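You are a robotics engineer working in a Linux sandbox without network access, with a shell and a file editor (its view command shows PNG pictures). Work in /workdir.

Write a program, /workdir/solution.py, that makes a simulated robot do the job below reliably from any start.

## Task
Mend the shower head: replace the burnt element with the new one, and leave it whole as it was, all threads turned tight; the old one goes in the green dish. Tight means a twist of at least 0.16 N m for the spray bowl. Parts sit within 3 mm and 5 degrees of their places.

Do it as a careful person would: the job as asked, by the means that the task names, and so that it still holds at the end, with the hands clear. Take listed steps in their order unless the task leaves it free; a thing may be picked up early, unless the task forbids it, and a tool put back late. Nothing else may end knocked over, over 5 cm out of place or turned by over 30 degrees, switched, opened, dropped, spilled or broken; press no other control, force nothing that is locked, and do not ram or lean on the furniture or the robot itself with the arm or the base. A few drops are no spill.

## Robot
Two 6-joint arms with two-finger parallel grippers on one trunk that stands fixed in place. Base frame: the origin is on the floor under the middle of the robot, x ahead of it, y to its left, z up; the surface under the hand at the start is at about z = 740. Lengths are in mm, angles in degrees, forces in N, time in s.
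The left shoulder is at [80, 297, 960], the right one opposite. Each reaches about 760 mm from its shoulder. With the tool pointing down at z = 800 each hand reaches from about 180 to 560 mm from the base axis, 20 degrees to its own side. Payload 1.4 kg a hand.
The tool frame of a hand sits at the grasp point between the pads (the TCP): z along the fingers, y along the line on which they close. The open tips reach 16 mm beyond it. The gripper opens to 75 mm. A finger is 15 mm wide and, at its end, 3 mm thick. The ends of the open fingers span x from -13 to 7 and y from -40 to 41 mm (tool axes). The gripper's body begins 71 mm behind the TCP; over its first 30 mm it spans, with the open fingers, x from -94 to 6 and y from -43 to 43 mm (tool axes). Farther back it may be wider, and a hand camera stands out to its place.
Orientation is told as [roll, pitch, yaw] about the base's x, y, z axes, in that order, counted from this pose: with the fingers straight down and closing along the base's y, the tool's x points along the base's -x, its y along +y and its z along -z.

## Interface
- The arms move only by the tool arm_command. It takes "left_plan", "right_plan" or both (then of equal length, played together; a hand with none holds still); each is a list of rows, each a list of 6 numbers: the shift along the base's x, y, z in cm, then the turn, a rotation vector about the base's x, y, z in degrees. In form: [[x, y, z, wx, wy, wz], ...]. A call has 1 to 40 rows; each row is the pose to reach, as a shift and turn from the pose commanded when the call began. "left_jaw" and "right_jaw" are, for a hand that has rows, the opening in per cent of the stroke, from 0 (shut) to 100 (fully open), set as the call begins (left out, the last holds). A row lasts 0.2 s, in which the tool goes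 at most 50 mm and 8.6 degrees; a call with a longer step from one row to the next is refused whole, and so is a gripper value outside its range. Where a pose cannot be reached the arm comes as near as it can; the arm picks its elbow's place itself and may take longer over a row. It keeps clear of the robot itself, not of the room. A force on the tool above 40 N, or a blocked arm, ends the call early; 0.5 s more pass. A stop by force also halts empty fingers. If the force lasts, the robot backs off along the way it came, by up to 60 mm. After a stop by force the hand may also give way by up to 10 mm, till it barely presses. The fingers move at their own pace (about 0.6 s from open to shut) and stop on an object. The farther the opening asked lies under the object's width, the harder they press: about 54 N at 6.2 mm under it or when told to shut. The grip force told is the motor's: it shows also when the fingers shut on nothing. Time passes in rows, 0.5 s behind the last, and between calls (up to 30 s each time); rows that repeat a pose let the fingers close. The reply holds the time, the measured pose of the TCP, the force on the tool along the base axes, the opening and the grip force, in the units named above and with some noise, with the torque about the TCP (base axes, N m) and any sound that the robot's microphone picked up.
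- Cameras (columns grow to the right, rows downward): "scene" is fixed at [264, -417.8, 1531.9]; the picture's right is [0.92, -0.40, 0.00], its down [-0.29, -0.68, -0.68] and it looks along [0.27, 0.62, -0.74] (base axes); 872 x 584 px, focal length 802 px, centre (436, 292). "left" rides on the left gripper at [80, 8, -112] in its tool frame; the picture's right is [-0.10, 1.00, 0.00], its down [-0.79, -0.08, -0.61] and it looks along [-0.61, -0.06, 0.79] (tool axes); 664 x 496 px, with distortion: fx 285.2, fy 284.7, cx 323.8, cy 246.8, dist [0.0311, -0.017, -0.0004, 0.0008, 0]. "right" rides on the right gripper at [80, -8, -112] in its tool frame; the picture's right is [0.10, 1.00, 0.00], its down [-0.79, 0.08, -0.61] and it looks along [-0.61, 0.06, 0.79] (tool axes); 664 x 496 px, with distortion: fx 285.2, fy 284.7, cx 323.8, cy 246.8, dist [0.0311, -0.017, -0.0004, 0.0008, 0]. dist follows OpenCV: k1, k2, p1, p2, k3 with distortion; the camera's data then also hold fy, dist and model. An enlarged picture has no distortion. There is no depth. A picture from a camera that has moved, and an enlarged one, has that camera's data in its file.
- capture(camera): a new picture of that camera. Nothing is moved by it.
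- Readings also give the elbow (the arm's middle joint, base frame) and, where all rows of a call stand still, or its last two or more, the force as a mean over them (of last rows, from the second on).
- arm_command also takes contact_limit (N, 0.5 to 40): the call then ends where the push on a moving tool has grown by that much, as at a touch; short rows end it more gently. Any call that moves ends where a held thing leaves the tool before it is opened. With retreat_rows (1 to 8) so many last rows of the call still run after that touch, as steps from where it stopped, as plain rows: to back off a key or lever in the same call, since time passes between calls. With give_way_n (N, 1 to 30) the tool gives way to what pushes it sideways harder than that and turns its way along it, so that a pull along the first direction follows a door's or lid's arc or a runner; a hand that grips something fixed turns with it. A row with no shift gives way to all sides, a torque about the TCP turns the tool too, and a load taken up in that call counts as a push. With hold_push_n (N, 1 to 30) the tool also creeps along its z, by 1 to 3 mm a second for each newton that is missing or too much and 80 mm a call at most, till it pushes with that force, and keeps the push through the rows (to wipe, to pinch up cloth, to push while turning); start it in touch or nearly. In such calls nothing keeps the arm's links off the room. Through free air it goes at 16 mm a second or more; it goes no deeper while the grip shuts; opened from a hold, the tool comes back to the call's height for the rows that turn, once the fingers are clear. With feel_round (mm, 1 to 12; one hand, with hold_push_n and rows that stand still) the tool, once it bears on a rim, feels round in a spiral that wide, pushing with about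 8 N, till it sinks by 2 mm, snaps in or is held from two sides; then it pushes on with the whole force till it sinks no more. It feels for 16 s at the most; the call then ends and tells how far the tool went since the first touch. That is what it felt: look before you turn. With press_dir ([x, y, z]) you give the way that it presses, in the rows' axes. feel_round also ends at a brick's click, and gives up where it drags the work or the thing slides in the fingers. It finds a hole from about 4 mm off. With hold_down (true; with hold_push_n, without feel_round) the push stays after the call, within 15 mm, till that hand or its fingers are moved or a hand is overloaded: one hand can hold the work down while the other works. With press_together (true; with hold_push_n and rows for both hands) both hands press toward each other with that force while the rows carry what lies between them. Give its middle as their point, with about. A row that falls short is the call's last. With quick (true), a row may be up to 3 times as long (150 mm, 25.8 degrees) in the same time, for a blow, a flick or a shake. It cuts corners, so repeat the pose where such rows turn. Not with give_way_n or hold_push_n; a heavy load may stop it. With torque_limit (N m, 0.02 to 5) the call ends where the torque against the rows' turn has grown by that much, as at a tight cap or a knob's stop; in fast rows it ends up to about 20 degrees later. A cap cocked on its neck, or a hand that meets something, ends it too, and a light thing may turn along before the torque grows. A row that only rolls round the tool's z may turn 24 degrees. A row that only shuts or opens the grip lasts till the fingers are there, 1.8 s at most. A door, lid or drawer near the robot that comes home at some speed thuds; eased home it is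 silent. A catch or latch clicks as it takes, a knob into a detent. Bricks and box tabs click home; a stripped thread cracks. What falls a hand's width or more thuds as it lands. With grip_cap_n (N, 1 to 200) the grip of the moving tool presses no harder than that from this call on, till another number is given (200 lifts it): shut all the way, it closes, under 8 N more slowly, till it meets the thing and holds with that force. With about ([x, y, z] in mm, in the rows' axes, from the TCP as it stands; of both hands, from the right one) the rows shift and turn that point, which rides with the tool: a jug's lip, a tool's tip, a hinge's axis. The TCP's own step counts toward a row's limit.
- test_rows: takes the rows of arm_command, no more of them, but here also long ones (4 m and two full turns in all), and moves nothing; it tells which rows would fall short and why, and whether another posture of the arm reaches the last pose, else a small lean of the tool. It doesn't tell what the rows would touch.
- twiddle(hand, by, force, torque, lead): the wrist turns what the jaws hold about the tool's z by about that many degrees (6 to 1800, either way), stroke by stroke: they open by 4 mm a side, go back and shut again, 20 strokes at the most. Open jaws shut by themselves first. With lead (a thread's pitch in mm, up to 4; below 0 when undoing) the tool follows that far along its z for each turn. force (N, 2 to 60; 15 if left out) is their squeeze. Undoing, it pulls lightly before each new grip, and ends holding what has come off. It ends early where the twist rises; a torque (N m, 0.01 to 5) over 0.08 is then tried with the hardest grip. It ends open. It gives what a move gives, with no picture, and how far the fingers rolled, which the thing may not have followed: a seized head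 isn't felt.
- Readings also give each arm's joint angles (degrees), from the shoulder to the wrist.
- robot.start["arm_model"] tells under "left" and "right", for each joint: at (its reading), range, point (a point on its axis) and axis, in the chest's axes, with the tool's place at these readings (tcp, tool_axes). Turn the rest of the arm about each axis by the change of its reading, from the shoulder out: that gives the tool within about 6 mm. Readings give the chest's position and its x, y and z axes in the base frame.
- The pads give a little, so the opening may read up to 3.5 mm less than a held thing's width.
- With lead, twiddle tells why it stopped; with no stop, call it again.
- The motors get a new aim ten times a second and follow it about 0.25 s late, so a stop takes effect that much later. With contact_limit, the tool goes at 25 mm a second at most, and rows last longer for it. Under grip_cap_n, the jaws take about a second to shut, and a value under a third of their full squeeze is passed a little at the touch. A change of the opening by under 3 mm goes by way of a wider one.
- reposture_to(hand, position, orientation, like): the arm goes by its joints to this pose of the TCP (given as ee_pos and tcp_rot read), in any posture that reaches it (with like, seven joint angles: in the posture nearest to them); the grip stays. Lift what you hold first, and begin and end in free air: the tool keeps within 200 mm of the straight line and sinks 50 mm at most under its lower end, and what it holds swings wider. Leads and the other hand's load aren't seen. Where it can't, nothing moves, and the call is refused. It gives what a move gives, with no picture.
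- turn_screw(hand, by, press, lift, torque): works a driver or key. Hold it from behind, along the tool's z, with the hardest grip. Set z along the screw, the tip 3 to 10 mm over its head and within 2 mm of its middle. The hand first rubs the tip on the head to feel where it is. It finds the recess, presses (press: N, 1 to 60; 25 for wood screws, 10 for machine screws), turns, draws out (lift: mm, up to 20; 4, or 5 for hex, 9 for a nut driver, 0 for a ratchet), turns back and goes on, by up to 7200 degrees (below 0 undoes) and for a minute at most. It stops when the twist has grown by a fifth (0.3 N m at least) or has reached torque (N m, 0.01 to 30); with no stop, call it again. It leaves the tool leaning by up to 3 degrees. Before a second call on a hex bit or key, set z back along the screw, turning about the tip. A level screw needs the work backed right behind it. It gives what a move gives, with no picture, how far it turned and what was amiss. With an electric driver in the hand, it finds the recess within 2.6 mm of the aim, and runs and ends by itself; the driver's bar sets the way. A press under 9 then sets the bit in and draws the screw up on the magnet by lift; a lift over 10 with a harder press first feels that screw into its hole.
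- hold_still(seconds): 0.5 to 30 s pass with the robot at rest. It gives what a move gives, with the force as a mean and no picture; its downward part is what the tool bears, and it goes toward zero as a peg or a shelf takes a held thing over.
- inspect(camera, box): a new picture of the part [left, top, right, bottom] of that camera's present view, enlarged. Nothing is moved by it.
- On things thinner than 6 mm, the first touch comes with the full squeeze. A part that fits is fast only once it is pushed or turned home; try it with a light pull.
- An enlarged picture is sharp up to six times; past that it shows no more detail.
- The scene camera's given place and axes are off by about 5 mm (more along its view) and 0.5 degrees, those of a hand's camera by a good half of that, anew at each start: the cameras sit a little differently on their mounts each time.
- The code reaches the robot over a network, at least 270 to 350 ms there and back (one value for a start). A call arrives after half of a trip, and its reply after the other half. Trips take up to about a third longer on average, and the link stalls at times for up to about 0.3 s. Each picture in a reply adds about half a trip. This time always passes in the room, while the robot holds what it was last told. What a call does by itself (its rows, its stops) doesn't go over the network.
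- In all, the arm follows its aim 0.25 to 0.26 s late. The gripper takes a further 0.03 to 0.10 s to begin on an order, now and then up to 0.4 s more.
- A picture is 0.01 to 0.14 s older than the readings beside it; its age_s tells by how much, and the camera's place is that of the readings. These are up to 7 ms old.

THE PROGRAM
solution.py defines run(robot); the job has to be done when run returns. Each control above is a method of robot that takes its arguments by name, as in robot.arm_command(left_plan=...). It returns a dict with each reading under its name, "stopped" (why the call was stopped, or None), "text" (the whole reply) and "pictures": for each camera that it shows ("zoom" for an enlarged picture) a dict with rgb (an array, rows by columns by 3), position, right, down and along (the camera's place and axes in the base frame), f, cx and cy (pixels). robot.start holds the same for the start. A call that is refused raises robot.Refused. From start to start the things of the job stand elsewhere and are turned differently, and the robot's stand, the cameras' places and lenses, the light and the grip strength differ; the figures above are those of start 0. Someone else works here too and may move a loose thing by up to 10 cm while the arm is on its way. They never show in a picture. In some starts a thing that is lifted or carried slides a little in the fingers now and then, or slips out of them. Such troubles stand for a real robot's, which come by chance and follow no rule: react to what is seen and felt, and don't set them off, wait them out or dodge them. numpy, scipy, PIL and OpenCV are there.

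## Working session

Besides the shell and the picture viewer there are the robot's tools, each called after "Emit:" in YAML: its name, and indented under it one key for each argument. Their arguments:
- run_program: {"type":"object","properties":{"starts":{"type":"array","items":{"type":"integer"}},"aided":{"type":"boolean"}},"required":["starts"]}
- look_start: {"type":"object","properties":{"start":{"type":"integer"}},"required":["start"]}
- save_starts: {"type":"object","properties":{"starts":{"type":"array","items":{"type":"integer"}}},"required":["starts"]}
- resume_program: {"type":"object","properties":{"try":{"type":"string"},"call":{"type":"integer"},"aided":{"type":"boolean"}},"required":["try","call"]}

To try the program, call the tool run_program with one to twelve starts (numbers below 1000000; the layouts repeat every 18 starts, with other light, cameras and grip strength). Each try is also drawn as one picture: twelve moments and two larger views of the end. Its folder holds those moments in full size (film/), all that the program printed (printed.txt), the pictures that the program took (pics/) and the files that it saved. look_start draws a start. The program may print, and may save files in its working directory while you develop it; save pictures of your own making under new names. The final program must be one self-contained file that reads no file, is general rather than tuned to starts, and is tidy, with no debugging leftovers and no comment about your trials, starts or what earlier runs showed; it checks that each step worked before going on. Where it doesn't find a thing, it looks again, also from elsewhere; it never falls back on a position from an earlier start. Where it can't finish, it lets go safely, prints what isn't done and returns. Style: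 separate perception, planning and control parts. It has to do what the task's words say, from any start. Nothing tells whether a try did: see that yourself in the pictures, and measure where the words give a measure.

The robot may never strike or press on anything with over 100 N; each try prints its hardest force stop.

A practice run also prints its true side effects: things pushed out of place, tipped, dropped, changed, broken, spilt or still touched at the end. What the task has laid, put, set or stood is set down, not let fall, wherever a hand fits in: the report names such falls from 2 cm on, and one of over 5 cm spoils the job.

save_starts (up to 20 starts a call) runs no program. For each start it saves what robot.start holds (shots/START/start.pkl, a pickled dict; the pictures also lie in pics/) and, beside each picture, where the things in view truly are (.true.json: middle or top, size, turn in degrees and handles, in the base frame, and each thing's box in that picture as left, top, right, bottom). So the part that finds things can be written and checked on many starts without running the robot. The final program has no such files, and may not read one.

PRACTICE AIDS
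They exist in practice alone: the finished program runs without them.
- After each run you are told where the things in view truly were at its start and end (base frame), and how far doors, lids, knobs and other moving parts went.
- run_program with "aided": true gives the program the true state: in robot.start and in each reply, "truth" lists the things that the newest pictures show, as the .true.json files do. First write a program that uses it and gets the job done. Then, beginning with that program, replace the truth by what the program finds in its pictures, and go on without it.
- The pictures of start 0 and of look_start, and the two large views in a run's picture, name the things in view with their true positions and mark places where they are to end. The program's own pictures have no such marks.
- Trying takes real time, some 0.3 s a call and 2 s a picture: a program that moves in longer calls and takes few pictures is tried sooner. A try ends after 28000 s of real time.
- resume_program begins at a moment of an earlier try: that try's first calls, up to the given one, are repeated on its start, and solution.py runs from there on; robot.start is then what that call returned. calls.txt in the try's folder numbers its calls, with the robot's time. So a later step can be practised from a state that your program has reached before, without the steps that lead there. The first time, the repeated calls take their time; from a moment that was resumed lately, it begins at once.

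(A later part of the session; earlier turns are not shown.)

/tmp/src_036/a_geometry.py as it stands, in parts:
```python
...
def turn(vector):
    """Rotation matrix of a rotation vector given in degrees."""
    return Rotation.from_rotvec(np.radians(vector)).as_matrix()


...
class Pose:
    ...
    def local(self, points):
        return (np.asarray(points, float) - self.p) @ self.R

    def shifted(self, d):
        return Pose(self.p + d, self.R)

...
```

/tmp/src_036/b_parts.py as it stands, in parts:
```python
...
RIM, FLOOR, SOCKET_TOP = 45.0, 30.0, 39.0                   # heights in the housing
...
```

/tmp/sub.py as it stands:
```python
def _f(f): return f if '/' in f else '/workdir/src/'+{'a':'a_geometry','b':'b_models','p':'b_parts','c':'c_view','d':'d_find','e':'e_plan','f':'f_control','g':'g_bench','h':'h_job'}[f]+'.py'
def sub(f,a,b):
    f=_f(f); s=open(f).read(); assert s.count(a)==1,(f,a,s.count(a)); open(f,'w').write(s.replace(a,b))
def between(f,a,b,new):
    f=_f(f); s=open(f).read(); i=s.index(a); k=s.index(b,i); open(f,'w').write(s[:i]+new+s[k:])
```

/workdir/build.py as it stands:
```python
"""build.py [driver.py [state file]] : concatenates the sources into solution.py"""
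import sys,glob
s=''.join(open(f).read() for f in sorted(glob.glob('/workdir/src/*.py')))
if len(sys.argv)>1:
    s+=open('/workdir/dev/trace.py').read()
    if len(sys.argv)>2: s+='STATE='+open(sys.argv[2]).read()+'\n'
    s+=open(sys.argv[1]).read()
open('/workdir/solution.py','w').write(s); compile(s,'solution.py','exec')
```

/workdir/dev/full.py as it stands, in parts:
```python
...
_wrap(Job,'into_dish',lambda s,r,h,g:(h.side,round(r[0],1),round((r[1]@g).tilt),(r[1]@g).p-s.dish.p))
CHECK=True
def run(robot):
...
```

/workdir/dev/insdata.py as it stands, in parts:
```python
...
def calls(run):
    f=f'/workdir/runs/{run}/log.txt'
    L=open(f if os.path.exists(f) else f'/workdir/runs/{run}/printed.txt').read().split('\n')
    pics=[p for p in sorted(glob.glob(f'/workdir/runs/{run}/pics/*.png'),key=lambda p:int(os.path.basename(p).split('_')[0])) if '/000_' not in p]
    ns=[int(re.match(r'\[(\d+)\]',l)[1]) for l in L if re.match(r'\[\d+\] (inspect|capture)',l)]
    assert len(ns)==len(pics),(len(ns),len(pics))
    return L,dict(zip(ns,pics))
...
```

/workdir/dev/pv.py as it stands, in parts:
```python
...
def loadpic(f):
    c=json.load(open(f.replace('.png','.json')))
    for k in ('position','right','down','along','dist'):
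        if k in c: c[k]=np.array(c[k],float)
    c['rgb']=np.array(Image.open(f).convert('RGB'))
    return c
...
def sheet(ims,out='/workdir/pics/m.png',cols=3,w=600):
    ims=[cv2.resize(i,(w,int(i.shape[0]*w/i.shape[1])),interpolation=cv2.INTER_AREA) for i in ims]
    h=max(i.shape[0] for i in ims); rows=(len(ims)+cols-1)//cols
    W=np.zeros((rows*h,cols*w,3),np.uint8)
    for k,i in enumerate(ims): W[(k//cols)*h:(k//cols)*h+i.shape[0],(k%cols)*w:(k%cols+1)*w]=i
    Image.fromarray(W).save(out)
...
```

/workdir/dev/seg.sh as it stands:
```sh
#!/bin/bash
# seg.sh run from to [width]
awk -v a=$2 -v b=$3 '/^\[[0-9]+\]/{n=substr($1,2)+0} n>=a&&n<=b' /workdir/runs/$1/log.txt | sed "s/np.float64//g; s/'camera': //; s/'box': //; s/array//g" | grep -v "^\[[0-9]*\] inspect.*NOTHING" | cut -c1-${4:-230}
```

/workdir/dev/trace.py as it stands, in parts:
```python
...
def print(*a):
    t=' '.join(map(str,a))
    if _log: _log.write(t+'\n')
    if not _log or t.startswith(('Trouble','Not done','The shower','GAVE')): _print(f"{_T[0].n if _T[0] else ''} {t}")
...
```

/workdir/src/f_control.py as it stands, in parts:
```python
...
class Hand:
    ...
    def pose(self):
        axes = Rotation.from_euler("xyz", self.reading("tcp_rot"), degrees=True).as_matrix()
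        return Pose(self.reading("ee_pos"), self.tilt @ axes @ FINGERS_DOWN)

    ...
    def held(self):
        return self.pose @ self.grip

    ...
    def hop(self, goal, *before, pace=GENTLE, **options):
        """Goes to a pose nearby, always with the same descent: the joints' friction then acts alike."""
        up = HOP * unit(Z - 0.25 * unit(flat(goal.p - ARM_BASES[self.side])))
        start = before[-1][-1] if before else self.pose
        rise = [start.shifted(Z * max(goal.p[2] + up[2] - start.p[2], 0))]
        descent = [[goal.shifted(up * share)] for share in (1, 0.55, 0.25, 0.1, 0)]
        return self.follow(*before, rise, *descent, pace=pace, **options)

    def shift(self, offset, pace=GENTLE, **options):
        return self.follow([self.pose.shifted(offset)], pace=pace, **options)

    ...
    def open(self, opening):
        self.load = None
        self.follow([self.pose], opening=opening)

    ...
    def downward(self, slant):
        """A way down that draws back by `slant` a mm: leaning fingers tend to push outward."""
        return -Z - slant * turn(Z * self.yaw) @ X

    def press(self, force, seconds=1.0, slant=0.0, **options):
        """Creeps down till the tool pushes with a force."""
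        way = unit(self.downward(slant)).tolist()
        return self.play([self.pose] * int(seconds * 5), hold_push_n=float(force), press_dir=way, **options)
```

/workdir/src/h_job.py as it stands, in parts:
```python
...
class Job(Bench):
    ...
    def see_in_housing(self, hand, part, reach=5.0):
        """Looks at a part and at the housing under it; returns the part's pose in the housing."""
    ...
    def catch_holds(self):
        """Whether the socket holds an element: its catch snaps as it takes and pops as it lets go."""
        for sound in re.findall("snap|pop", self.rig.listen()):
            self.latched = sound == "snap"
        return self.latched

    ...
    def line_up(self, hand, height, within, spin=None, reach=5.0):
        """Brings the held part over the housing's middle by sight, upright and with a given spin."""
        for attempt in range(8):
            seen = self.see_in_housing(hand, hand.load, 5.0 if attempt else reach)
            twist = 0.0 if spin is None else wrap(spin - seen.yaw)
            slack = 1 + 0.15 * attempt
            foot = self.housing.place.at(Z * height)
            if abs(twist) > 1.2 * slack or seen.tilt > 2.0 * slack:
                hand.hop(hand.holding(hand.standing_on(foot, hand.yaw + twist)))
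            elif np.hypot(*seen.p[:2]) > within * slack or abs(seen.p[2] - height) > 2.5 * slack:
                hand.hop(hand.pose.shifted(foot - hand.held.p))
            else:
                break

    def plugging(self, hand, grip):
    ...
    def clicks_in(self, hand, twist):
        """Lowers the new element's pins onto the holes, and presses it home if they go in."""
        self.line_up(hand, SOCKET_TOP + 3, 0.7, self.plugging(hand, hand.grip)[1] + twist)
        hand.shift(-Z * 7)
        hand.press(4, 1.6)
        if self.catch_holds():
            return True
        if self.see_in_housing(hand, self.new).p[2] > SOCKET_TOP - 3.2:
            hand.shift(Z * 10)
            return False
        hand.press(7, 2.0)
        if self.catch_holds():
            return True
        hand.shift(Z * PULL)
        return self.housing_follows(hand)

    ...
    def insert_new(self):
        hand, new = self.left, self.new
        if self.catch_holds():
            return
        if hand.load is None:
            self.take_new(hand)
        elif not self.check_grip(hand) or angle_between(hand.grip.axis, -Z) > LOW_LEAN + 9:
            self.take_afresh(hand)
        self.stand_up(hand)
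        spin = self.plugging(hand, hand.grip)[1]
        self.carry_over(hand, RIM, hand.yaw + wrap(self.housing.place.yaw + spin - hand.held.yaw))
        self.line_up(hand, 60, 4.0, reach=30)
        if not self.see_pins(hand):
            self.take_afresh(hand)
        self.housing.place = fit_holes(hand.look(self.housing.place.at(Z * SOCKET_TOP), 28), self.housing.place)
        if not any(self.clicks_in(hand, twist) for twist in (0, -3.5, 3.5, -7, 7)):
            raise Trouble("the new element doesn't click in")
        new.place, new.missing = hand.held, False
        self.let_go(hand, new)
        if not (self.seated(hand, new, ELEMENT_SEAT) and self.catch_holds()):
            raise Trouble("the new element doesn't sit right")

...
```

```bash
cd /workdir; dev/seg.sh 038_start14 136 143 260; python - <<'EOF'
exec(open('/workdir/dev/insdata.py').read().split("if __name__")[0])
L,P=calls('038_start14'); L2,P2=calls('038_start2')
print([n for n in P if 138<n<152],[n for n in P2 if 130<n<150])
sheet([loadpic(P[n])['rgb'] for n in (5,142,149,150)]+[loadpic(P2[n])['rgb'] for n in P2 if 135<n<146][-2:],cols=3,w=600)
EOF
```

```text
[136] t=361.2 arm_ right 2 [0. 0. 0. 0. 0. 0.] {'grip_cap_n': 45.0, 'right_jaw': 0.0} -> p=[528.8, 28.4, 821.0] r=[1.1, -31.9, 45.7] F=[1.5, 0.5, 3.2] Tz=0.05 w=30.4 g=45.4 
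      TRUE [('burnt element', [526.0, 39.0, 808.0], -90.0, 0)]
    take ('burnt element', 900, None)
[137] t=363.3 arm_ right 6 [ 0.  0. 28.  0.  0.  0.]  -> p=[531.1, 30.3, 842.7] r=[1.0, -32.2, 45.8] F=[0.5, -0.2, -1.3] Tz=-0.01 w=30.4 g=44.8 ['heard: pop']
[138] t=364.8 arm_ right 3 [ 0.  0. 10.  0.  0.  0.]  -> p=[531.8, 30.3, 854.0] r=[1.0, -32.2, 45.7] F=[-0.3, -0.2, -2.0] Tz=-0.01 w=30.4 g=44.8 
[139] t=367.4 arm_ left 9 [-42.9  39.4  83.9   0.    0.    0. ]  -> p=[448.3, 109.7, 861.5] r=[-52.1, 1.4, 49.7] F=[2.6, -1.0, -3.0] Tz=0.07 w=0.1 g=33.1 
[140] t=372.3 arm_ left 20 [-283.3  390.3   98.5   34.9   39.2   11.2] {'left_jaw': 100.0} -> p=[164.1, 503.0, 960.9] r=[-0.2, -4.5, 60.1] F=[1.7, 2.6, 1.4] Tz=0.08 w=75.1 g=0.1 
[141] t=377.0 arm_ right 19 [   3.7 -256.4   27.9  -12.5   23.9  -36.8]  -> p=[537.4, -225.5, 888.6] r=[1.1, -6.4, 8.9] F=[-0.2, -0.4, 0.4] Tz=0.02 w=30.4 g=45.0 
[142] capture {'right'}
      dish [ 530.9 -221.4  756. ] 0.83
      TRUE [('green dish', [525.0, -225.0, 763.0], -90.0, 0)]
    see_dish (True, ([ 530.9, -221.4,  756. ]), None)
[143] inspect {'right', [215, 119, 438, 286]}
      fit ELEMENT p=[ 522.9 -225.4  846.4] d=[ 0.4  0.8 -0.2] tilt=[24.8  1.1 51.6] yaw=-37.3 share=0.97 n=222
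    into_dish ('right', (11.3), 33, ([ 18.6, -12.5,   8.7]))
[142, 143, 149, 150] [137, 138, 144, 145, 147, 149]
```

View /workdir/pics/m.png

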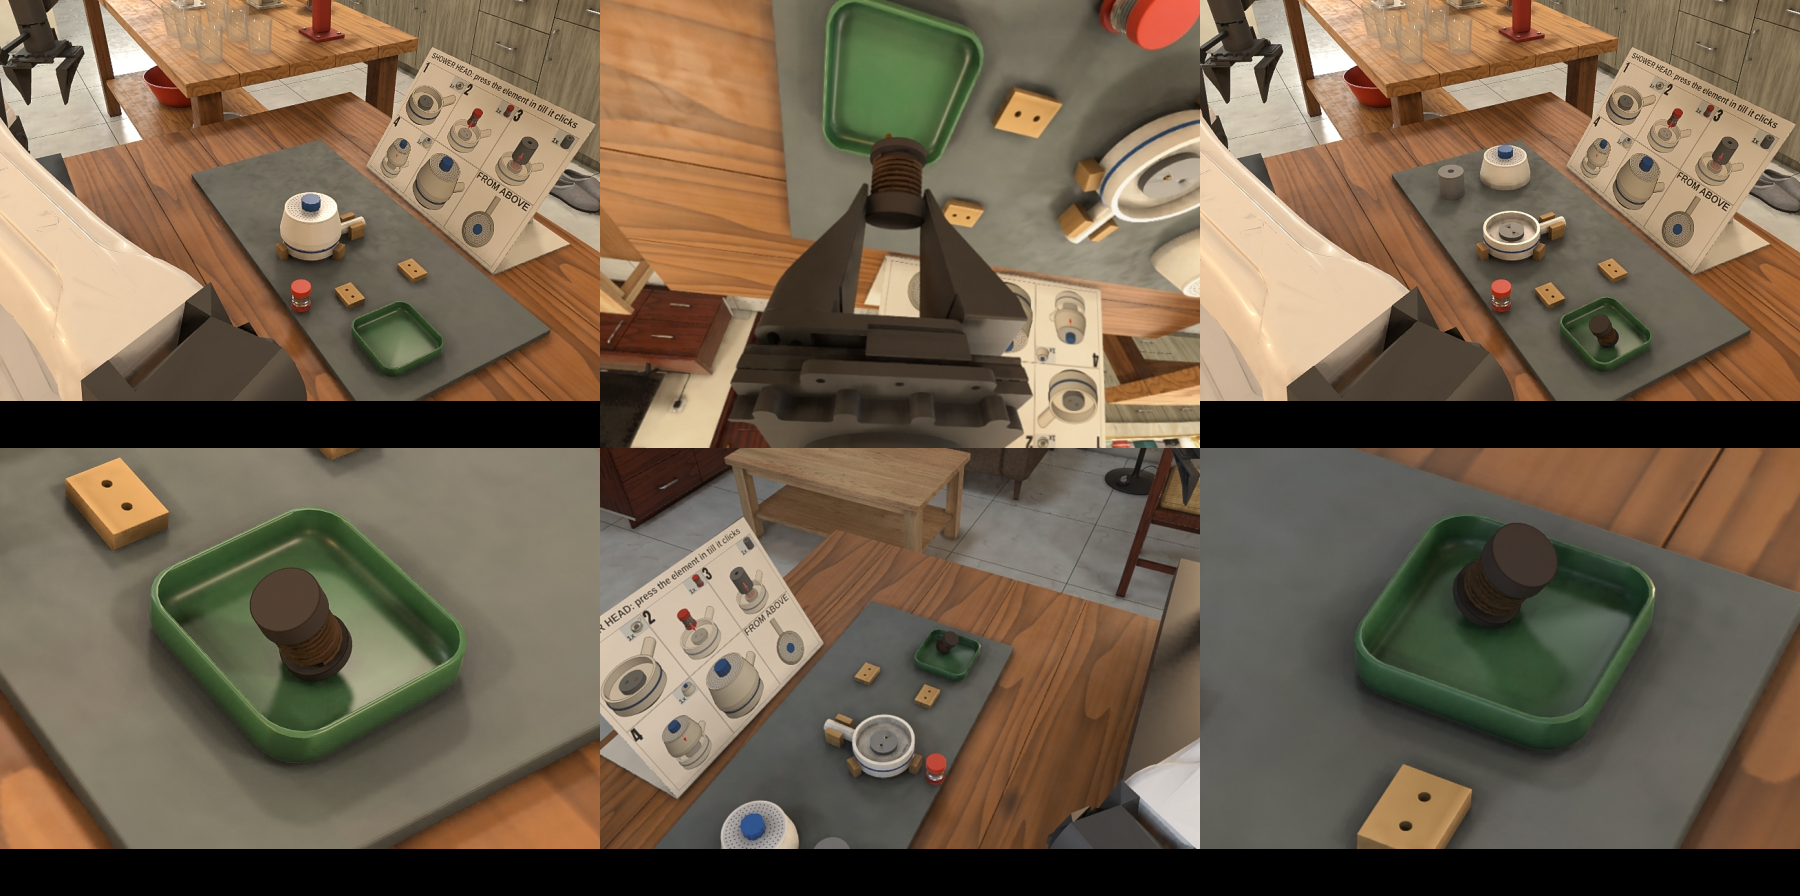

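```bash
cd /workdir; cat > /tmp/e4.py <<'EOF'
exec(open('/tmp/sub.py').read())
sub('h','''        hand.shift(-Z * 7)
        hand.press(4, 1.6)
        if self.catch_holds():
            return True
        if self.see_in_housing(hand, self.new).p[2] > SOCKET_TOP - 3.2:
            hand.shift(Z * 10)
            return False
        hand.press(7, 2.0)
''','''        hand.shift(hand.downward(0.1) * (self.housing.place.local(hand.held.p)[2] - SOCKET_TOP + 3.5))
        hand.press(4, 1.8, slant=0.2)
        if self.catch_holds():
            return True
        if self.see_in_housing(hand, self.new).p[2] > SOCKET_TOP - 3.2:
            hand.shift(Z * 10)
            return False
        hand.press(7, 2.0, slant=0.2)
''')
sub('h','''        if not any(self.clicks_in(hand, twist) for twist in (0, -3.5, 3.5, -7, 7)):''','''        if not any(self.clicks_in(hand, twist) for twist in (-0.5, -3.5, 2.5, -6.5, 5.5)):''')
sub('h','''                hand.hop(hand.pose.shifted(foot - hand.held.p))
            else:
                break
''','''                hand.hop(hand.pose.shifted(foot - hand.held.p))
            else:
                return
''')
sub('f','''        return -Z - slant * turn(Z * self.yaw) @ X''','''        return turn(Z * self.yaw) @ [-slant, 0, -1]''')
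EOF
python /tmp/e4.py; sed -i 's/^CHECK=True/CHECK=True/' dev/full.py; python build.py dev/full.py
```

```text
(no output)
```

Emit:
run_program:
  starts: [101,102,103,104,105,106,107,108,109,110,111,112]

```text
start 101: the program ran to its end; ended at 875 s after 351 calls; force stops 0; side effects: none; picture: runs/039_start101/film.png
truly, at the start (base frame, mm): new element middle [579.0, 16.0, 776.0], turned -21.0 degrees; spray bowl middle [525.0, 140.0, 824.0], turned -90.0 degrees; scrap dish top [454.0, -68.0, 756.0], turned 123.0 degrees; green dish middle [454.0, -68.0, 763.0], turned 123.0 degrees; shower housing middle [557.0, 140.0, 774.0], turned -90.0 degrees; shower work board middle [585.0, 140.0, 761.0], turned -90.0 degrees
truly, at the end (base frame, mm): heating chamber middle [524.0, 142.0, 810.0], turned -91.0 degrees; new element middle [525.0, 141.0, 808.0], turned -89.0 degrees; spray bowl middle [525.0, 141.0, 824.0], turned -91.0 degrees; burnt element middle [469.0, -68.0, 778.0], turned -116.0 degrees; scrap dish top [454.0, -68.0, 756.0], turned 123.0 degrees
231 Trouble: the spray bowl isn't where it was
351 The shower head is mended.

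start 102: the program ran to its end; ended at 1421 s after 476 calls; force stops 0; side effects: none; picture: runs/039_start102/film.png
truly, at the start (base frame, mm): new element middle [427.0, 98.0, 768.0], turned 34.0 degrees; spray bowl middle [475.0, 190.0, 824.0], turned -90.0 degrees; scrap dish top [475.0, -75.0, 756.0], turned -90.0 degrees; shower housing middle [507.0, 190.0, 774.0], turned -90.0 degrees; green dish middle [475.0, -75.0, 763.0], turned -90.0 degrees; shower work board middle [535.0, 190.0, 761.0], turned -90.0 degrees
truly, at the end (base frame, mm): spray bowl middle [485.0, 178.0, 826.0], turned 4.0 degrees; burnt element middle [482.0, -82.0, 778.0], turned -110.0 degrees; scrap dish top [475.0, -75.0, 756.0], turned -90.0 degrees
265 Trouble: the spray bowl isn't where it was
297 Trouble: the spray bowl isn't to be seen
327 Trouble: the spray bowl isn't to be seen
357 Trouble: the spray bowl isn't to be seen
387 Trouble: the spray bowl isn't to be seen
417 Trouble: the spray bowl isn't to be seen
447 Trouble: the spray bowl isn't to be seen
476 Trouble: the spray bowl isn't to be seen
476 Not done: screwing the spray bowl on tight.

start 103: the program ran to its end; ended at 817 s after 339 calls; force stops 0; side effects: none; picture: runs/039_start103/film.png
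truly, at the start (base frame, mm): new element middle [465.0, 10.0, 776.0], turned 10.0 degrees; spray bowl middle [525.0, 140.0, 824.0], turned -90.0 degrees; scrap dish top [525.0, -125.0, 756.0], turned -90.0 degrees; green dish middle [525.0, -125.0, 763.0], turned -90.0 degrees; shower housing middle [556.0, 140.0, 774.0], turned -90.0 degrees; shower work board middle [585.0, 140.0, 761.0], turned -90.0 degrees
truly, at the end (base frame, mm): spray bowl middle [525.0, 142.0, 824.0], turned -92.0 degrees; burnt element middle [508.0, -125.0, 772.0], turned -135.0 degrees; scrap dish top [525.0, -125.0, 756.0], turned -90.0 degrees
339 The shower head is mended.

start 104: the program ran to its end; ended at 801 s after 340 calls; force stops 0; side effects: none; picture: runs/039_start104/film.png
truly, at the start (base frame, mm): new element middle [433.0, -92.0, 776.0], turned 23.0 degrees; spray bowl middle [525.0, 40.0, 824.0], turned -90.0 degrees; scrap dish top [525.0, -225.0, 756.0], turned -90.0 degrees; green dish middle [525.0, -225.0, 763.0], turned -90.0 degrees; shower housing middle [556.0, 40.0, 774.0], turned -90.0 degrees; shower work board middle [585.0, 40.0, 761.0], turned -90.0 degrees
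truly, at the end (base frame, mm): new element middle [525.0, 41.0, 808.0], turned 91.0 degrees; spray bowl middle [525.0, 41.0, 824.0], turned -95.0 degrees; burnt element middle [543.0, -254.0, 772.0], turned 136.0 degrees; scrap dish top [525.0, -225.0, 756.0], turned -90.0 degrees
340 The shower head is mended.

start 105: the program ran to its end; ended at 1336 s after 433 calls; force stops 0; side effects: none; picture: runs/039_start105/film.png
truly, at the start (base frame, mm): new element middle [532.0, 87.0, 776.0], turned 104.0 degrees; spray bowl middle [475.0, 190.0, 824.0], turned -90.0 degrees; scrap dish top [475.0, -75.0, 756.0], turned -90.0 degrees; shower housing middle [506.0, 190.0, 774.0], turned -90.0 degrees; green dish middle [475.0, -75.0, 763.0], turned -90.0 degrees; shower work board middle [535.0, 190.0, 761.0], turned -90.0 degrees
truly, at the end (base frame, mm): spray bowl middle [465.0, 172.0, 824.0], turned -2.0 degrees; burnt element middle [462.0, -76.0, 772.0], turned -114.0 degrees; scrap dish top [475.0, -75.0, 756.0], turned -90.0 degrees
247 Trouble: the spray bowl isn't where it was
275 Trouble: the spray bowl isn't to be seen
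301 Trouble: the spray bowl isn't to be seen
329 Trouble: the spray bowl isn't to be seen
355 Trouble: the spray bowl isn't to be seen
381 Trouble: the spray bowl isn't to be seen
407 Trouble: the spray bowl isn't to be seen
433 Trouble: the spray bowl isn't to be seen
433 Not done: screwing the spray bowl on tight.

start 106: the program ran to its end; ended at 870 s after 353 calls; force stops 0; side effects: none; picture: runs/039_start106/film.png
truly, at the start (base frame, mm): new element middle [498.0, 121.0, 776.0], turned 136.0 degrees; spray bowl middle [475.0, 240.0, 824.0], turned -90.0 degrees; scrap dish top [372.0, 105.0, 756.0], turned -10.0 degrees; green dish middle [372.0, 105.0, 763.0], turned -10.0 degrees; shower housing middle [507.0, 240.0, 774.0], turned -90.0 degrees; shower work board middle [535.0, 240.0, 761.0], turned -90.0 degrees
truly, at the end (base frame, mm): new element middle [475.0, 241.0, 808.0], turned -90.0 degrees; spray bowl middle [475.0, 241.0, 824.0], turned -91.0 degrees; burnt element middle [392.0, 93.0, 778.0], turned -96.0 degrees; scrap dish top [372.0, 105.0, 756.0], turned -10.0 degrees; shower housing middle [506.0, 241.0, 774.0], turned -91.0 degrees
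154 Trouble: the new element isn't where it was
353 The shower head is mended.

start 107: the program ran to its end; ended at 1393 s after 450 calls; force stops 0; side effects: none; picture: runs/039_start107/film.png
truly, at the start (base frame, mm): new element middle [493.0, 79.0, 776.0], turned 94.0 degrees; spray bowl middle [475.0, 190.0, 824.0], turned -90.0 degrees; scrap dish top [376.0, -3.0, 756.0], turned 134.0 degrees; green dish middle [376.0, -3.0, 763.0], turned 134.0 degrees; shower housing middle [506.0, 190.0, 774.0], turned -90.0 degrees; shower work board middle [535.0, 190.0, 761.0], turned -90.0 degrees
truly, at the end (base frame, mm): spray bowl middle [486.0, 177.0, 826.0], turned 5.0 degrees; burnt element middle [389.0, -13.0, 778.0], turned -108.0 degrees; scrap dish top [376.0, -3.0, 756.0], turned 134.0 degrees
254 Trouble: the spray bowl isn't where it was
284 Trouble: the spray bowl isn't to be seen
312 Trouble: the spray bowl isn't to be seen
339 Trouble: the spray bowl isn't to be seen
367 Trouble: the spray bowl isn't to be seen
395 Trouble: the spray bowl isn't to be seen
423 Trouble: the spray bowl isn't to be seen
450 Trouble: the spray bowl isn't to be seen
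450 Not done: screwing the spray bowl on tight.

start 108: the program ran to its end; ended at 794 s after 329 calls; force stops 0; side effects: none; picture: runs/039_start108/film.png
truly, at the start (base frame, mm): new element middle [519.0, 87.0, 776.0], turned 66.0 degrees; spray bowl middle [525.0, 190.0, 824.0], turned -90.0 degrees; scrap dish top [504.0, -55.0, 756.0], turned 143.0 degrees; shower housing middle [556.0, 190.0, 774.0], turned -90.0 degrees; green dish middle [504.0, -55.0, 763.0], turned 143.0 degrees; shower work board middle [585.0, 190.0, 761.0], turned -90.0 degrees
truly, at the end (base frame, mm): new element middle [524.0, 192.0, 808.0], turned 89.0 degrees; spray bowl middle [524.0, 192.0, 824.0], turned -93.0 degrees; burnt element middle [513.0, -65.0, 778.0], turned -103.0 degrees; scrap dish top [504.0, -55.0, 756.0], turned 143.0 degrees
329 The shower head is mended.

start 109: the program ran to its end; ended at 872 s after 365 calls; force stops 0; side effects: none; picture: runs/039_start109/film.png
truly, at the start (base frame, mm): new element middle [474.0, -28.0, 776.0], turned 99.0 degrees; spray bowl middle [525.0, 140.0, 824.0], turned -90.0 degrees; scrap dish top [525.0, -125.0, 756.0], turned -90.0 degrees; shower housing middle [557.0, 140.0, 774.0], turned -90.0 degrees; green dish middle [525.0, -125.0, 763.0], turned -90.0 degrees; shower work board middle [585.0, 140.0, 761.0], turned -90.0 degrees
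truly, at the end (base frame, mm): heating chamber middle [524.0, 142.0, 810.0], turned -90.0 degrees; new element middle [525.0, 141.0, 808.0], turned 89.0 degrees; spray bowl middle [525.0, 141.0, 824.0], turned -91.0 degrees; burnt element middle [502.0, -129.0, 772.0], turned -133.0 degrees; scrap dish top [525.0, -125.0, 756.0], turned -90.0 degrees
365 The shower head is mended.

start 110: the program ran to its end; ended at 892 s after 377 calls; force stops 0; side effects: none; picture: runs/039_start110/film.png
truly, at the start (base frame, mm): new element middle [428.0, 244.0, 776.0], turned -169.0 degrees; spray bowl middle [525.0, 240.0, 824.0], turned -90.0 degrees; scrap dish top [525.0, -25.0, 756.0], turned -90.0 degrees; green dish middle [525.0, -25.0, 763.0], turned -90.0 degrees; shower housing middle [557.0, 240.0, 774.0], turned -90.0 degrees; shower work board middle [585.0, 240.0, 761.0], turned -90.0 degrees
truly, at the end (base frame, mm): spray bowl middle [525.0, 241.0, 824.0], turned -92.0 degrees; burnt element middle [525.0, -20.0, 772.0], turned -118.0 degrees; scrap dish top [525.0, -25.0, 756.0], turned -90.0 degrees
216 Trouble: the spray bowl isn't where it was
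242 Trouble: the spray bowl can't be made out in the fingers
377 The shower head is mended.

start 111: the program ran to its end; ended at 817 s after 348 calls; force stops 0; side effects: none; picture: runs/039_start111/film.png
truly, at the start (base frame, mm): new element middle [430.0, -50.0, 776.0], turned 62.0 degrees; spray bowl middle [525.0, 90.0, 824.0], turned -90.0 degrees; scrap dish top [516.0, -159.0, 756.0], turned 150.0 degrees; green dish middle [516.0, -159.0, 763.0], turned 150.0 degrees; shower housing middle [556.0, 90.0, 774.0], turned -90.0 degrees; shower work board middle [585.0, 90.0, 761.0], turned -90.0 degrees
truly, at the end (base frame, mm): spray bowl middle [525.0, 92.0, 824.0], turned -90.0 degrees; burnt element middle [499.0, -153.0, 772.0], turned -104.0 degrees; scrap dish top [516.0, -159.0, 756.0], turned 150.0 degrees
348 The shower head is mended.

start 112: the program ran to its end; ended at 782 s after 326 calls; force stops 0; side effects: none; picture: runs/039_start112/film.png
truly, at the start (base frame, mm): new element middle [449.0, 36.0, 776.0], turned 38.0 degrees; spray bowl middle [475.0, 140.0, 824.0], turned -90.0 degrees; scrap dish top [475.0, -125.0, 756.0], turned -90.0 degrees; shower housing middle [506.0, 140.0, 774.0], turned -90.0 degrees; green dish middle [475.0, -125.0, 763.0], turned -90.0 degrees; shower work board middle [535.0, 140.0, 761.0], turned -90.0 degrees
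truly, at the end (base frame, mm): spray bowl middle [475.0, 142.0, 824.0], turned -92.0 degrees; burnt element middle [462.0, -122.0, 772.0], turned -118.0 degrees; scrap dish top [475.0, -125.0, 756.0], turned -90.0 degrees
326 The shower head is mended.
```

```bash
cd /workdir; python dev/rev.py 039 | grep -v "isn't to be seen" | cut -c1-330; dev/seg.sh 039_start105 218 250 230
```

```text
039_start101 prepare@0 remove_bowl@21 remove_chamber@107 discard_burnt@125 <pop@142> insert_new@161 <snap@190> refit_chamber@195 refit_bowl@225 
    !231 Trouble: the spray bowl isn't where it was withdraw@349
    min: BOWL=0.08@230 resting ELEMENT=0.0@14 shape=0.58@228 dots=0.02@230 HOUSING_SIDE=0.51@97 CHAMBER=0.73@197 HOUSING=0.78@130 ELEMENT=0.75@163 pins=0.68@168 resting BOWL=0.79@236
039_start102 prepare@0 remove_bowl@10 remove_chamber@96 discard_burnt@114 <pop@129> insert_new@143 <snap@193> refit_chamber@198 refit_bowl@230 
    !265 Trouble: the spray bowl isn't where it was 
    !476 Not done: screwing the spray bowl on tight.
    min: BOWL=0.17@264 resting ELEMENT=0.94@7 shape=0.5@233 dots=0.03@264 HOUSING_SIDE=0.49@86 CHAMBER=0.81@100 HOUSING=0.75@119 ELEMENT=0.79@145 pins=0.59@176 resting BOWL=0.12@376
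039_start103 prepare@0 remove_bowl@10 remove_chamber@100 discard_burnt@118 <pop@133> insert_new@147 <snap@175> refit_chamber@180 refit_bowl@215 withdraw@337
    min: BOWL=0.55@31 resting ELEMENT=0.8@7 shape=0.66@12 dots=0.66@253 HOUSING_SIDE=0.49@323 CHAMBER=0.76@182 HOUSING=0.81@210 ELEMENT=0.91@127 pins=0.64@167
039_start104 prepare@0 remove_bowl@10 remove_chamber@102 discard_burnt@120 <pop@138> <stop@145> insert_new@152 <F12@190> refit_chamber@195 refit_bowl@229 withdraw@338
    min: BOWL=0.71@40 resting ELEMENT=0.86@7 shape=0.58@232 dots=0.9@300 HOUSING_SIDE=0.5@92 CHAMBER=0.69@106 HOUSING=0.81@124 ELEMENT=0.83@154 pins=0.63@169
039_start105 prepare@0 remove_bowl@10 remove_chamber@94 discard_burnt@112 <pop@127> insert_new@141 <snap@170> refit_chamber@175 refit_bowl@207 
    !247 Trouble: the spray bowl isn't where it was 
    !433 Not done: screwing the spray bowl on tight.
    min: BOWL=0.15@246 resting ELEMENT=0.93@7 shape=0.54@210 dots=0.02@246 HOUSING_SIDE=0.48@236 CHAMBER=0.76@177 HOUSING=0.79@117 ELEMENT=0.75@143 pins=0.63@156 resting BOWL=0.0@261
039_start106 prepare@0 remove_bowl@16 remove_chamber@102 discard_burnt@120 <pop@137> insert_new@151 
    !154 Trouble: the new element isn't where it was <snap@209> refit_chamber@214 refit_bowl@244 withdraw@351
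    min: BOWL=0.66@288 resting ELEMENT=0.0@9 shape=0.57@247 dots=0.38@261 HOUSING_SIDE=0.46@273 CHAMBER=0.68@216 HOUSING=0.83@125 ELEMENT=0.28@153 pins=0.29@183
039_start107 prepare@0 remove_bowl@10 remove_chamber@98 discard_burnt@116 <pop@131> insert_new@145 <F15@183> refit_chamber@188 refit_bowl@219 
    !254 Trouble: the spray bowl isn't where it was 
    !450 Not done: screwing the spray bowl on tight.
    min: BOWL=0.2@253 resting ELEMENT=0.91@7 shape=0.56@222 dots=0.02@254 HOUSING_SIDE=0.49@246 CHAMBER=0.74@100 HOUSING=0.81@214 ELEMENT=0.77@147 pins=0.57@165 resting BOWL=0.0@274
039_start108 prepare@0 remove_bowl@16 remove_chamber@104 discard_burnt@122 <pop@137> insert_new@151 <snap@181> refit_chamber@186 refit_bowl@215 <reach@325> withdraw@327
    min: BOWL=0.7@261 resting ELEMENT=0.0@9 shape=0.58@218 dots=0.0@232 HOUSING_SIDE=0.51@94 CHAMBER=0.82@190 HOUSING=0.78@127 ELEMENT=0.82@153 pins=0.65@162
039_start109 prepare@0 remove_bowl@27 remove_chamber@123 discard_burnt@143 <pop@160> insert_new@179 <snap@207> refit_chamber@212 refit_bowl@243 withdraw@363
    min: BOWL=0.71@336 resting ELEMENT=0.0@16 shape=0.57@246 dots=0.0@258 HOUSING_SIDE=0.49@113 CHAMBER=0.84@127 HOUSING=0.8@148 ELEMENT=0.88@181 pins=0.66@199
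039_start110 prepare@0 remove_bowl@10 remove_chamber@96 discard_burnt@114 <pop@131> insert_new@145 <snap@175> refit_chamber@180 refit_bowl@210 
    !216 Trouble: the spray bowl isn't where it was 
    !242 Trouble: the spray bowl can't be made out in the fingers withdraw@375
    min: BOWL=0.12@216 resting ELEMENT=0.89@7 shape=0.54@213 dots=0.0@216 HOUSING_SIDE=0.48@362 CHAMBER=0.7@184 HOUSING=0.79@119 ELEMENT=0.82@147 pins=0.68@167 resting BOWL=0.84@221
039_start111 prepare@0 remove_bowl@10 remove_chamber@106 discard_burnt@128 <pop@145> insert_new@159 <snap@187> refit_chamber@192 refit_bowl@226 <reach@259> <reach@262> withdraw@346
    min: BOWL=0.3@104 resting ELEMENT=0.81@7 shape=0.62@229 dots=0.07@260 HOUSING_SIDE=0.49@253 CHAMBER=0.77@194 HOUSING=0.82@133 ELEMENT=0.84@161 pins=0.69@176
039_start112 prepare@0 remove_bowl@10 remove_chamber@96 discard_burnt@114 <pop@129> insert_new@143 <snap@176> refit_chamber@181 refit_bowl@212 withdraw@324
    min: BOWL=0.53@38 resting ELEMENT=0.88@7 shape=0.56@12 dots=0.11@227 HOUSING_SIDE=0.48@86 CHAMBER=0.81@108 HOUSING=0.76@119 ELEMENT=0.85@179 pins=0.69@165
[218] inspect {'left', [126, 35, 508, 320]}
      fit BOWL p=[603.5 406.1 751.1] d=[-0.8  1.5 -0.5] tilt=[ 0.2  0.  57.3] yaw=-132.2 share=0.82 n=309
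      dots p=[603.4 406.  751.3] tilt=[0.1 0. ] yaw=-132.0 share=0.98 n=93
[219] t=514.0 arm_ left 8 [-0.2  1.2 -1.8  0.1  0.2  0. ]  -> p=[598.8, 405.2, 827.6] r=[3.2, -31.5, 9.5] F=[-0.4, 0.5, 1.2] Tz=-0.01 w=56.8 g=0.1 
[220] inspect {'left', [126, 37, 509, 323]}
      fit BOWL p=[603.5 407.  751. ] d=[ 0.   0.9 -0.3] tilt=[ 0.1  0.  57.3] yaw=-132.0 share=0.83 n=308
      dots p=[603.4 406.9 751.2] tilt=[-0. -0.] yaw=-131.9 share=0.98 n=92
[221] t=517.3 arm_ left 2 [0. 0. 0. 0. 0. 0.] {'grip_cap_n': 40.0, 'left_jaw': 0.0} -> p=[600.3, 405.4, 827.0] r=[3.3, -31.5, 9.4] F=[-5.8, -1.6, 0.0] Tz=-0.01 w=33.1 g=38.7 
    take ('spray bowl', 900, None)
[222] t=522.6 arm_ left 22 [-125.  -213.8  115.2    0.     0.   -22.6]  -> p=[472.5, 192.7, 937.7] r=[3.1, -30.5, -13.2] F=[2.9, 0.4, -1.2] Tz=-0.01 w=33.1 g=38.6 
[223] inspect {'left', [126, 34, 513, 324]}
      fit BOWL p=[477.  192.4 862.1] d=[ 0.8 -0.8  0.4] tilt=[-0.  -0.4 57.3] yaw=-154.7 share=0.87 n=303
      dots p=[477.  192.4 862.2] tilt=[-0.1 -0.4] yaw=-154.8 share=1.00 n=90
[224] inspect {'right', [185, 91, 442, 283]}
      fit BOWL p=[472.1 200.  867. ] d=[-2.7  1.2  0.4] tilt=[ 0.9 -0.7 57.3] yaw=0.0 share=0.87 n=149
      dots p=[472.  199.9 867.1] tilt=[ 1.  -0.6] yaw=-28.8 share=0.32 n=11
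      fit HOUSING_SIDE p=[475.  198.6 757.1] d=[ 0.2 -0.2  0.3] tilt=[-0.   0.  57.3] yaw=-2.3 share=0.55 n=220
    see_in_housing ('spray bowl', ([ -3. ,   1.2, 110. ]), ([ 0.9, -0.7]), 2.3, None)
[225] t=527.7 arm_ left 7 [  2.9  -1.3 -12.    0.    0.    0. ]  -> p=[474.6, 190.6, 928.9] r=[3.3, -30.8, -13.4] F=[-0.1, 1.2, 0.8] Tz=-0.03 w=33.1 g=38.6 
[226] inspect {'left', [125, 37, 511, 325]}
      fit BOWL p=[478.3 191.1 853.5] d=[-0.  -0.  -0.2] tilt=[ 0.7 -0.8 57.3] yaw=-154.8 share=0.87 n=302
      dots p=[478.3 191.1 853.7] tilt=[ 0.6 -0.8] yaw=-154.8 share=1.00 n=90
[227] inspect {'right', [203, 102, 423, 266]}
      fit BOWL p=[474.8 198.5 858.8] d=[-0.  -0.3  0.5] tilt=[ 0.5 -0.6 57.3] yaw=0.0 share=0.85 n=189
      dots p=[474.7 198.2 859. ] tilt=[ 0.5 -0.6] yaw=-28.9 share=0.67 n=34
      fit HOUSING_SIDE p=[475.  198.7 757. ] d=[ 0.1 -0.2  0.2] tilt=[-0.   0.  57.3] yaw=-2.3 share=0.55 n=236
    see_in_housing ('spray bowl', ([ -0.2,  -0.5, 102. ]), ([ 0.6, -0.6]), -26.6, None)
[228] t=533.3 arm_ left 8 [ 0.3  0.5 -4.   0.   0.   0. ]  -> p=[475.3, 191.3, 925.5] r=[3.3, -30.8, -13.3] F=[-0.3, 0.8, 1.0] Tz=-0.05 w=33.1 g=37.8 
[229] inspect {'left', [125, 37, 511, 325]}
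      fit BOWL p=[478.8 191.5 849.7] d=[ 0.  -0.  -0.2] tilt=[ 0.7 -0.6 57.3] yaw=-154.7 share=0.87 n=302
      dots p=[478.8 191.5 849.9] tilt=[ 0.5 -0.6] yaw=-154.7 share=1.00 n=90
[230] inspect {'right', [205, 102, 421, 264]}
      fit BOWL p=[475.2 198.3 855.1] d=[ 0.4 -0.5  0.1] tilt=[ 0.5 -0.5 57.3] yaw=0.0 share=0.87 n=203
      dots p=[475.1 198.1 855.3] tilt=[ 0.5 -0.5] yaw=-28.8 share=0.48 n=26
      fit HOUSING_SIDE p=[474.9 198.7 757. ] d=[ 0.1 -0.1  0.2] tilt=[-0.   0.  57.3] yaw=-2.3 share=0.54 n=235
    see_in_housing ('spray bowl', ([ 0.2, -0.6, 98.3]), ([ 0.6, -0.5]), -26.5, None)
[231] t=539.3 arm_ left 11 [ -0.9   1.3 -40.3  -0.6  -0.5   0.1]  -> p=[474.9, 193.9, 885.1] r=[3.2, -31.4, -12.9] F=[0.0, 0.7, -0.3] Tz=0.02 w=33.1 g=38.3 
[232] inspect {'left', [125, 37, 511, 325]}
      fit BOWL p=[478.9 193.6 809.5] d=[ 0.1 -0.  -0.2] tilt=[ 0.1 -0.3 57.3] yaw=-154.4 share=0.85 n=296
      dots p=[478.9 193.6 809.7] tilt=[ 0.  -0.3] yaw=-154.4 share=1.00 n=90
[233] inspect {'right', [225, 105, 401, 237]}
      fit BOWL p=[475.4 199.8 815. ] d=[0.5 1.  0. ] tilt=[ 0.1 -0.2 57.3] yaw=0.0 share=0.85 n=314
      dots p=[475.4 200.  815.1] tilt=[-0.  -0.4] yaw=-28.6 share=1.00 n=97
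      fit HOUSING_SIDE p=[474.9 198.5 757.2] d=[ 0.  -0.3  0.4] tilt=[-0.   0.  57.3] yaw=-2.3 share=0.50 n=171
    see_in_housing ('spray bowl', ([ 0.5,  1.5, 57.8]), ([ 0. , -0.4]), -26.4, None)
[234] t=544.3 arm_ left 7 [-0.5 -1.5 -6.8  0.   0.   0. ]  -> p=[473.9, 192.8, 877.2] r=[3.2, -31.3, -13.0] F=[-2.0, 0.8, 0.5] Tz=0.0 w=33.1 g=38.4 
[235] inspect {'left', [125, 37, 511, 325]}
      fit BOWL p=[478.4 192.6 802.1] d=[ 0.  -0.  -0.2] tilt=[ 0.2 -0.5 57.3] yaw=-154.5 share=0.82 n=285
      dots p=[478.3 192.6 802.3] tilt=[ 0.1 -0.5] yaw=-154.5 share=1.00 n=90
[236] inspect {'right', [229, 106, 397, 231]}
      fit BOWL p=[475.  200.1 807.4] d=[0.2 1.3 0.1] tilt=[ 0.2 -0.3 57.3] yaw=0.0 share=0.82 n=320
      dots p=[475.  200.1 807.6] tilt=[ 0.1 -0.4] yaw=-28.6 share=0.99 n=102
      fit HOUSING_SIDE p=[475.  198.7 756.9] d=[ 0.2 -0.1  0.1] tilt=[ 0.  -0.  57.3] yaw=-2.3 share=0.48 n=132
    see_in_housing ('spray bowl', ([-0.1,  1.4, 50.6]), ([ 0.1, -0.4]), -26.3, None)
[237] t=549.5 arm_ left 9 [-0.  -1.4  0.4  0.   0.   0. ]  -> p=[474.3, 191.0, 878.6] r=[3.1, -31.4, -13.1] F=[-1.0, 1.3, -0.6] Tz=-0.04 w=33.1 g=38.3 
[238] inspect {'left', [125, 37, 511, 325]}
      fit BOWL p=[478.8 191.  803.1] d=[ 0.  -0.  -0.2] tilt=[ 0.2 -0.3 57.3] yaw=-154.6 share=0.82 n=285
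      dots p=[478.8 191.  803.3] tilt=[ 0.1 -0.4] yaw=-154.6 share=1.00 n=90
[239] inspect {'right', [228, 106, 397, 232]}
      fit BOWL p=[475.4 199.2 808.6] d=[0.5 0.4 0.2] tilt=[ 0.1 -0.2 57.3] yaw=0.0 share=0.83 n=321
      dots p=[475.4 199.1 808.8] tilt=[ 0.1 -0.3] yaw=-28.6 share=0.99 n=102
      fit HOUSING_SIDE p=[474.9 198.8 757. ] d=[0.1 0.  0.2] tilt=[ 0.  -0.  57.3] yaw=-2.3 share=0.48 n=134
    see_in_housing ('spray bowl', ([ 0.4,  0.3, 51.8]), ([ 0.1, -0.3]), -26.4, None)
[240] t=555.2 arm_ left 10 [0. 0. 0. 0. 0. 0.] {'hold_push_n': 3.0, 'press_dir': [0.0, 0.0, -1.0]} -> p=[473.9, 190.6, 871.1] r=[3.0, -31.3, -13.0] F=[-3.1, 1.4, -4.6] Tz=-0.01 w=33.1 g=38.3 
[241] inspect {'left', [125, 37, 511, 325]}
      fit BOWL p=[478.2 190.3 796.2] d=[-0.2 -0.  -0.2] tilt=[ 0.4 -0.2 57.3] yaw=-154.6 share=0.84 n=290
      dots p=[478.2 190.3 796.4] tilt=[ 0.3 -0.2] yaw=-154.6 share=1.00 n=90
[242] inspect {'right', [231, 106, 394, 227]}
      fit BOWL p=[474.7 198.9 800.9] d=[-0.1  0.1 -0.8] tilt=[ 0.4 -0.1 57.3] yaw=0.0 share=0.78 n=331
      dots p=[474.7 198.6 801.2] tilt=[ 0.3 -0.2] yaw=-28.6 share=0.99 n=105
      fit HOUSING_SIDE p=[474.4 198.7 757. ] d=[-0.5 -0.1  0.2] tilt=[-0.   0.  57.3] yaw=-2.3 share=0.60 n=132
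    see_in_housing ('spray bowl', ([ 0.3, -0.2, 44.2]), ([ 0.4, -0.2]), -26.3, None)
[243] t=563.0 arm_ left 20 [  4.1   3.3   0.   -0.    0.  -90. ]  -> p=[482.6, 193.3, 874.1] r=[3.3, -31.8, -102.3] F=[-3.6, -0.9, 0.8] Tz=0.02 w=33.1 g=38.4 
[244] t=564.5 arm_ left 2 [0. 0. 0. 0. 0. 0.] {'left_jaw': 76.0} -> p=[482.2, 193.8, 874.2] r=[3.4, -31.8, -102.6] F=[-1.9, -0.4, 0.1] Tz=-0.02 w=57.1 g=0.0 
[245] t=571.7 arm_ left 32 [ -2.9  -8.   19.2  -2.6   4.9 146. ]  -> p=[477.8, 186.0, 895.3] r=[-0.5, -30.4, 44.8] F=[-0.3, -0.6, 1.9] Tz=-0.03 w=57.1 g=0.0 
[246] inspect {'left', [134, 18, 503, 293]}
      fit BOWL p=[483.3 183.9 783.7] d=[  1.   -4.9 -15.4] tilt=[ 3.9  3.4 57.1] yaw=116.4 share=0.15 n=60
      dots p=[479.1 183.7 784. ] tilt=[4.9 3.6] yaw=141.4 share=0.02 n=2
[247] inspect {'left', [90, 0, 549, 343]}
      fit BOWL p=[477.9 190.7 778.8] d=[ -4.4   1.9 -20.3] tilt=[ 3.7  1.4 57.2] yaw=116.3 share=0.26 n=88
      dots p=[478.  185.6 777.9] tilt=[2.8 3.5] yaw=116.4 share=0.04 n=4
Trouble: the spray bowl isn't where it was
[248] t=579.7 arm_ right 23 [-235.6 -483.6  -38.3   -2.9   37.4 -125.5] {'right_jaw': 100.0} -> p=[167.3, -499.2, 959.9] r=[0.3, -5.8, -59.0] F=[0.2, -2.1, 0.7] Tz=0.02 w=75.0 g=0.1 
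[249] t=584.4 arm_ left 19 [-312.7  314.2   65.3  -19.8   15.9   15.1] {'left_jaw': 100.0} -> p=[166.4, 500.0, 958.2] r=[0.0, -5.2, 61.2] F=[-0.5, 0.6, 0.1] Tz=0.05 w=75.1 g=0.1 
[250] capture {'scene'}
```

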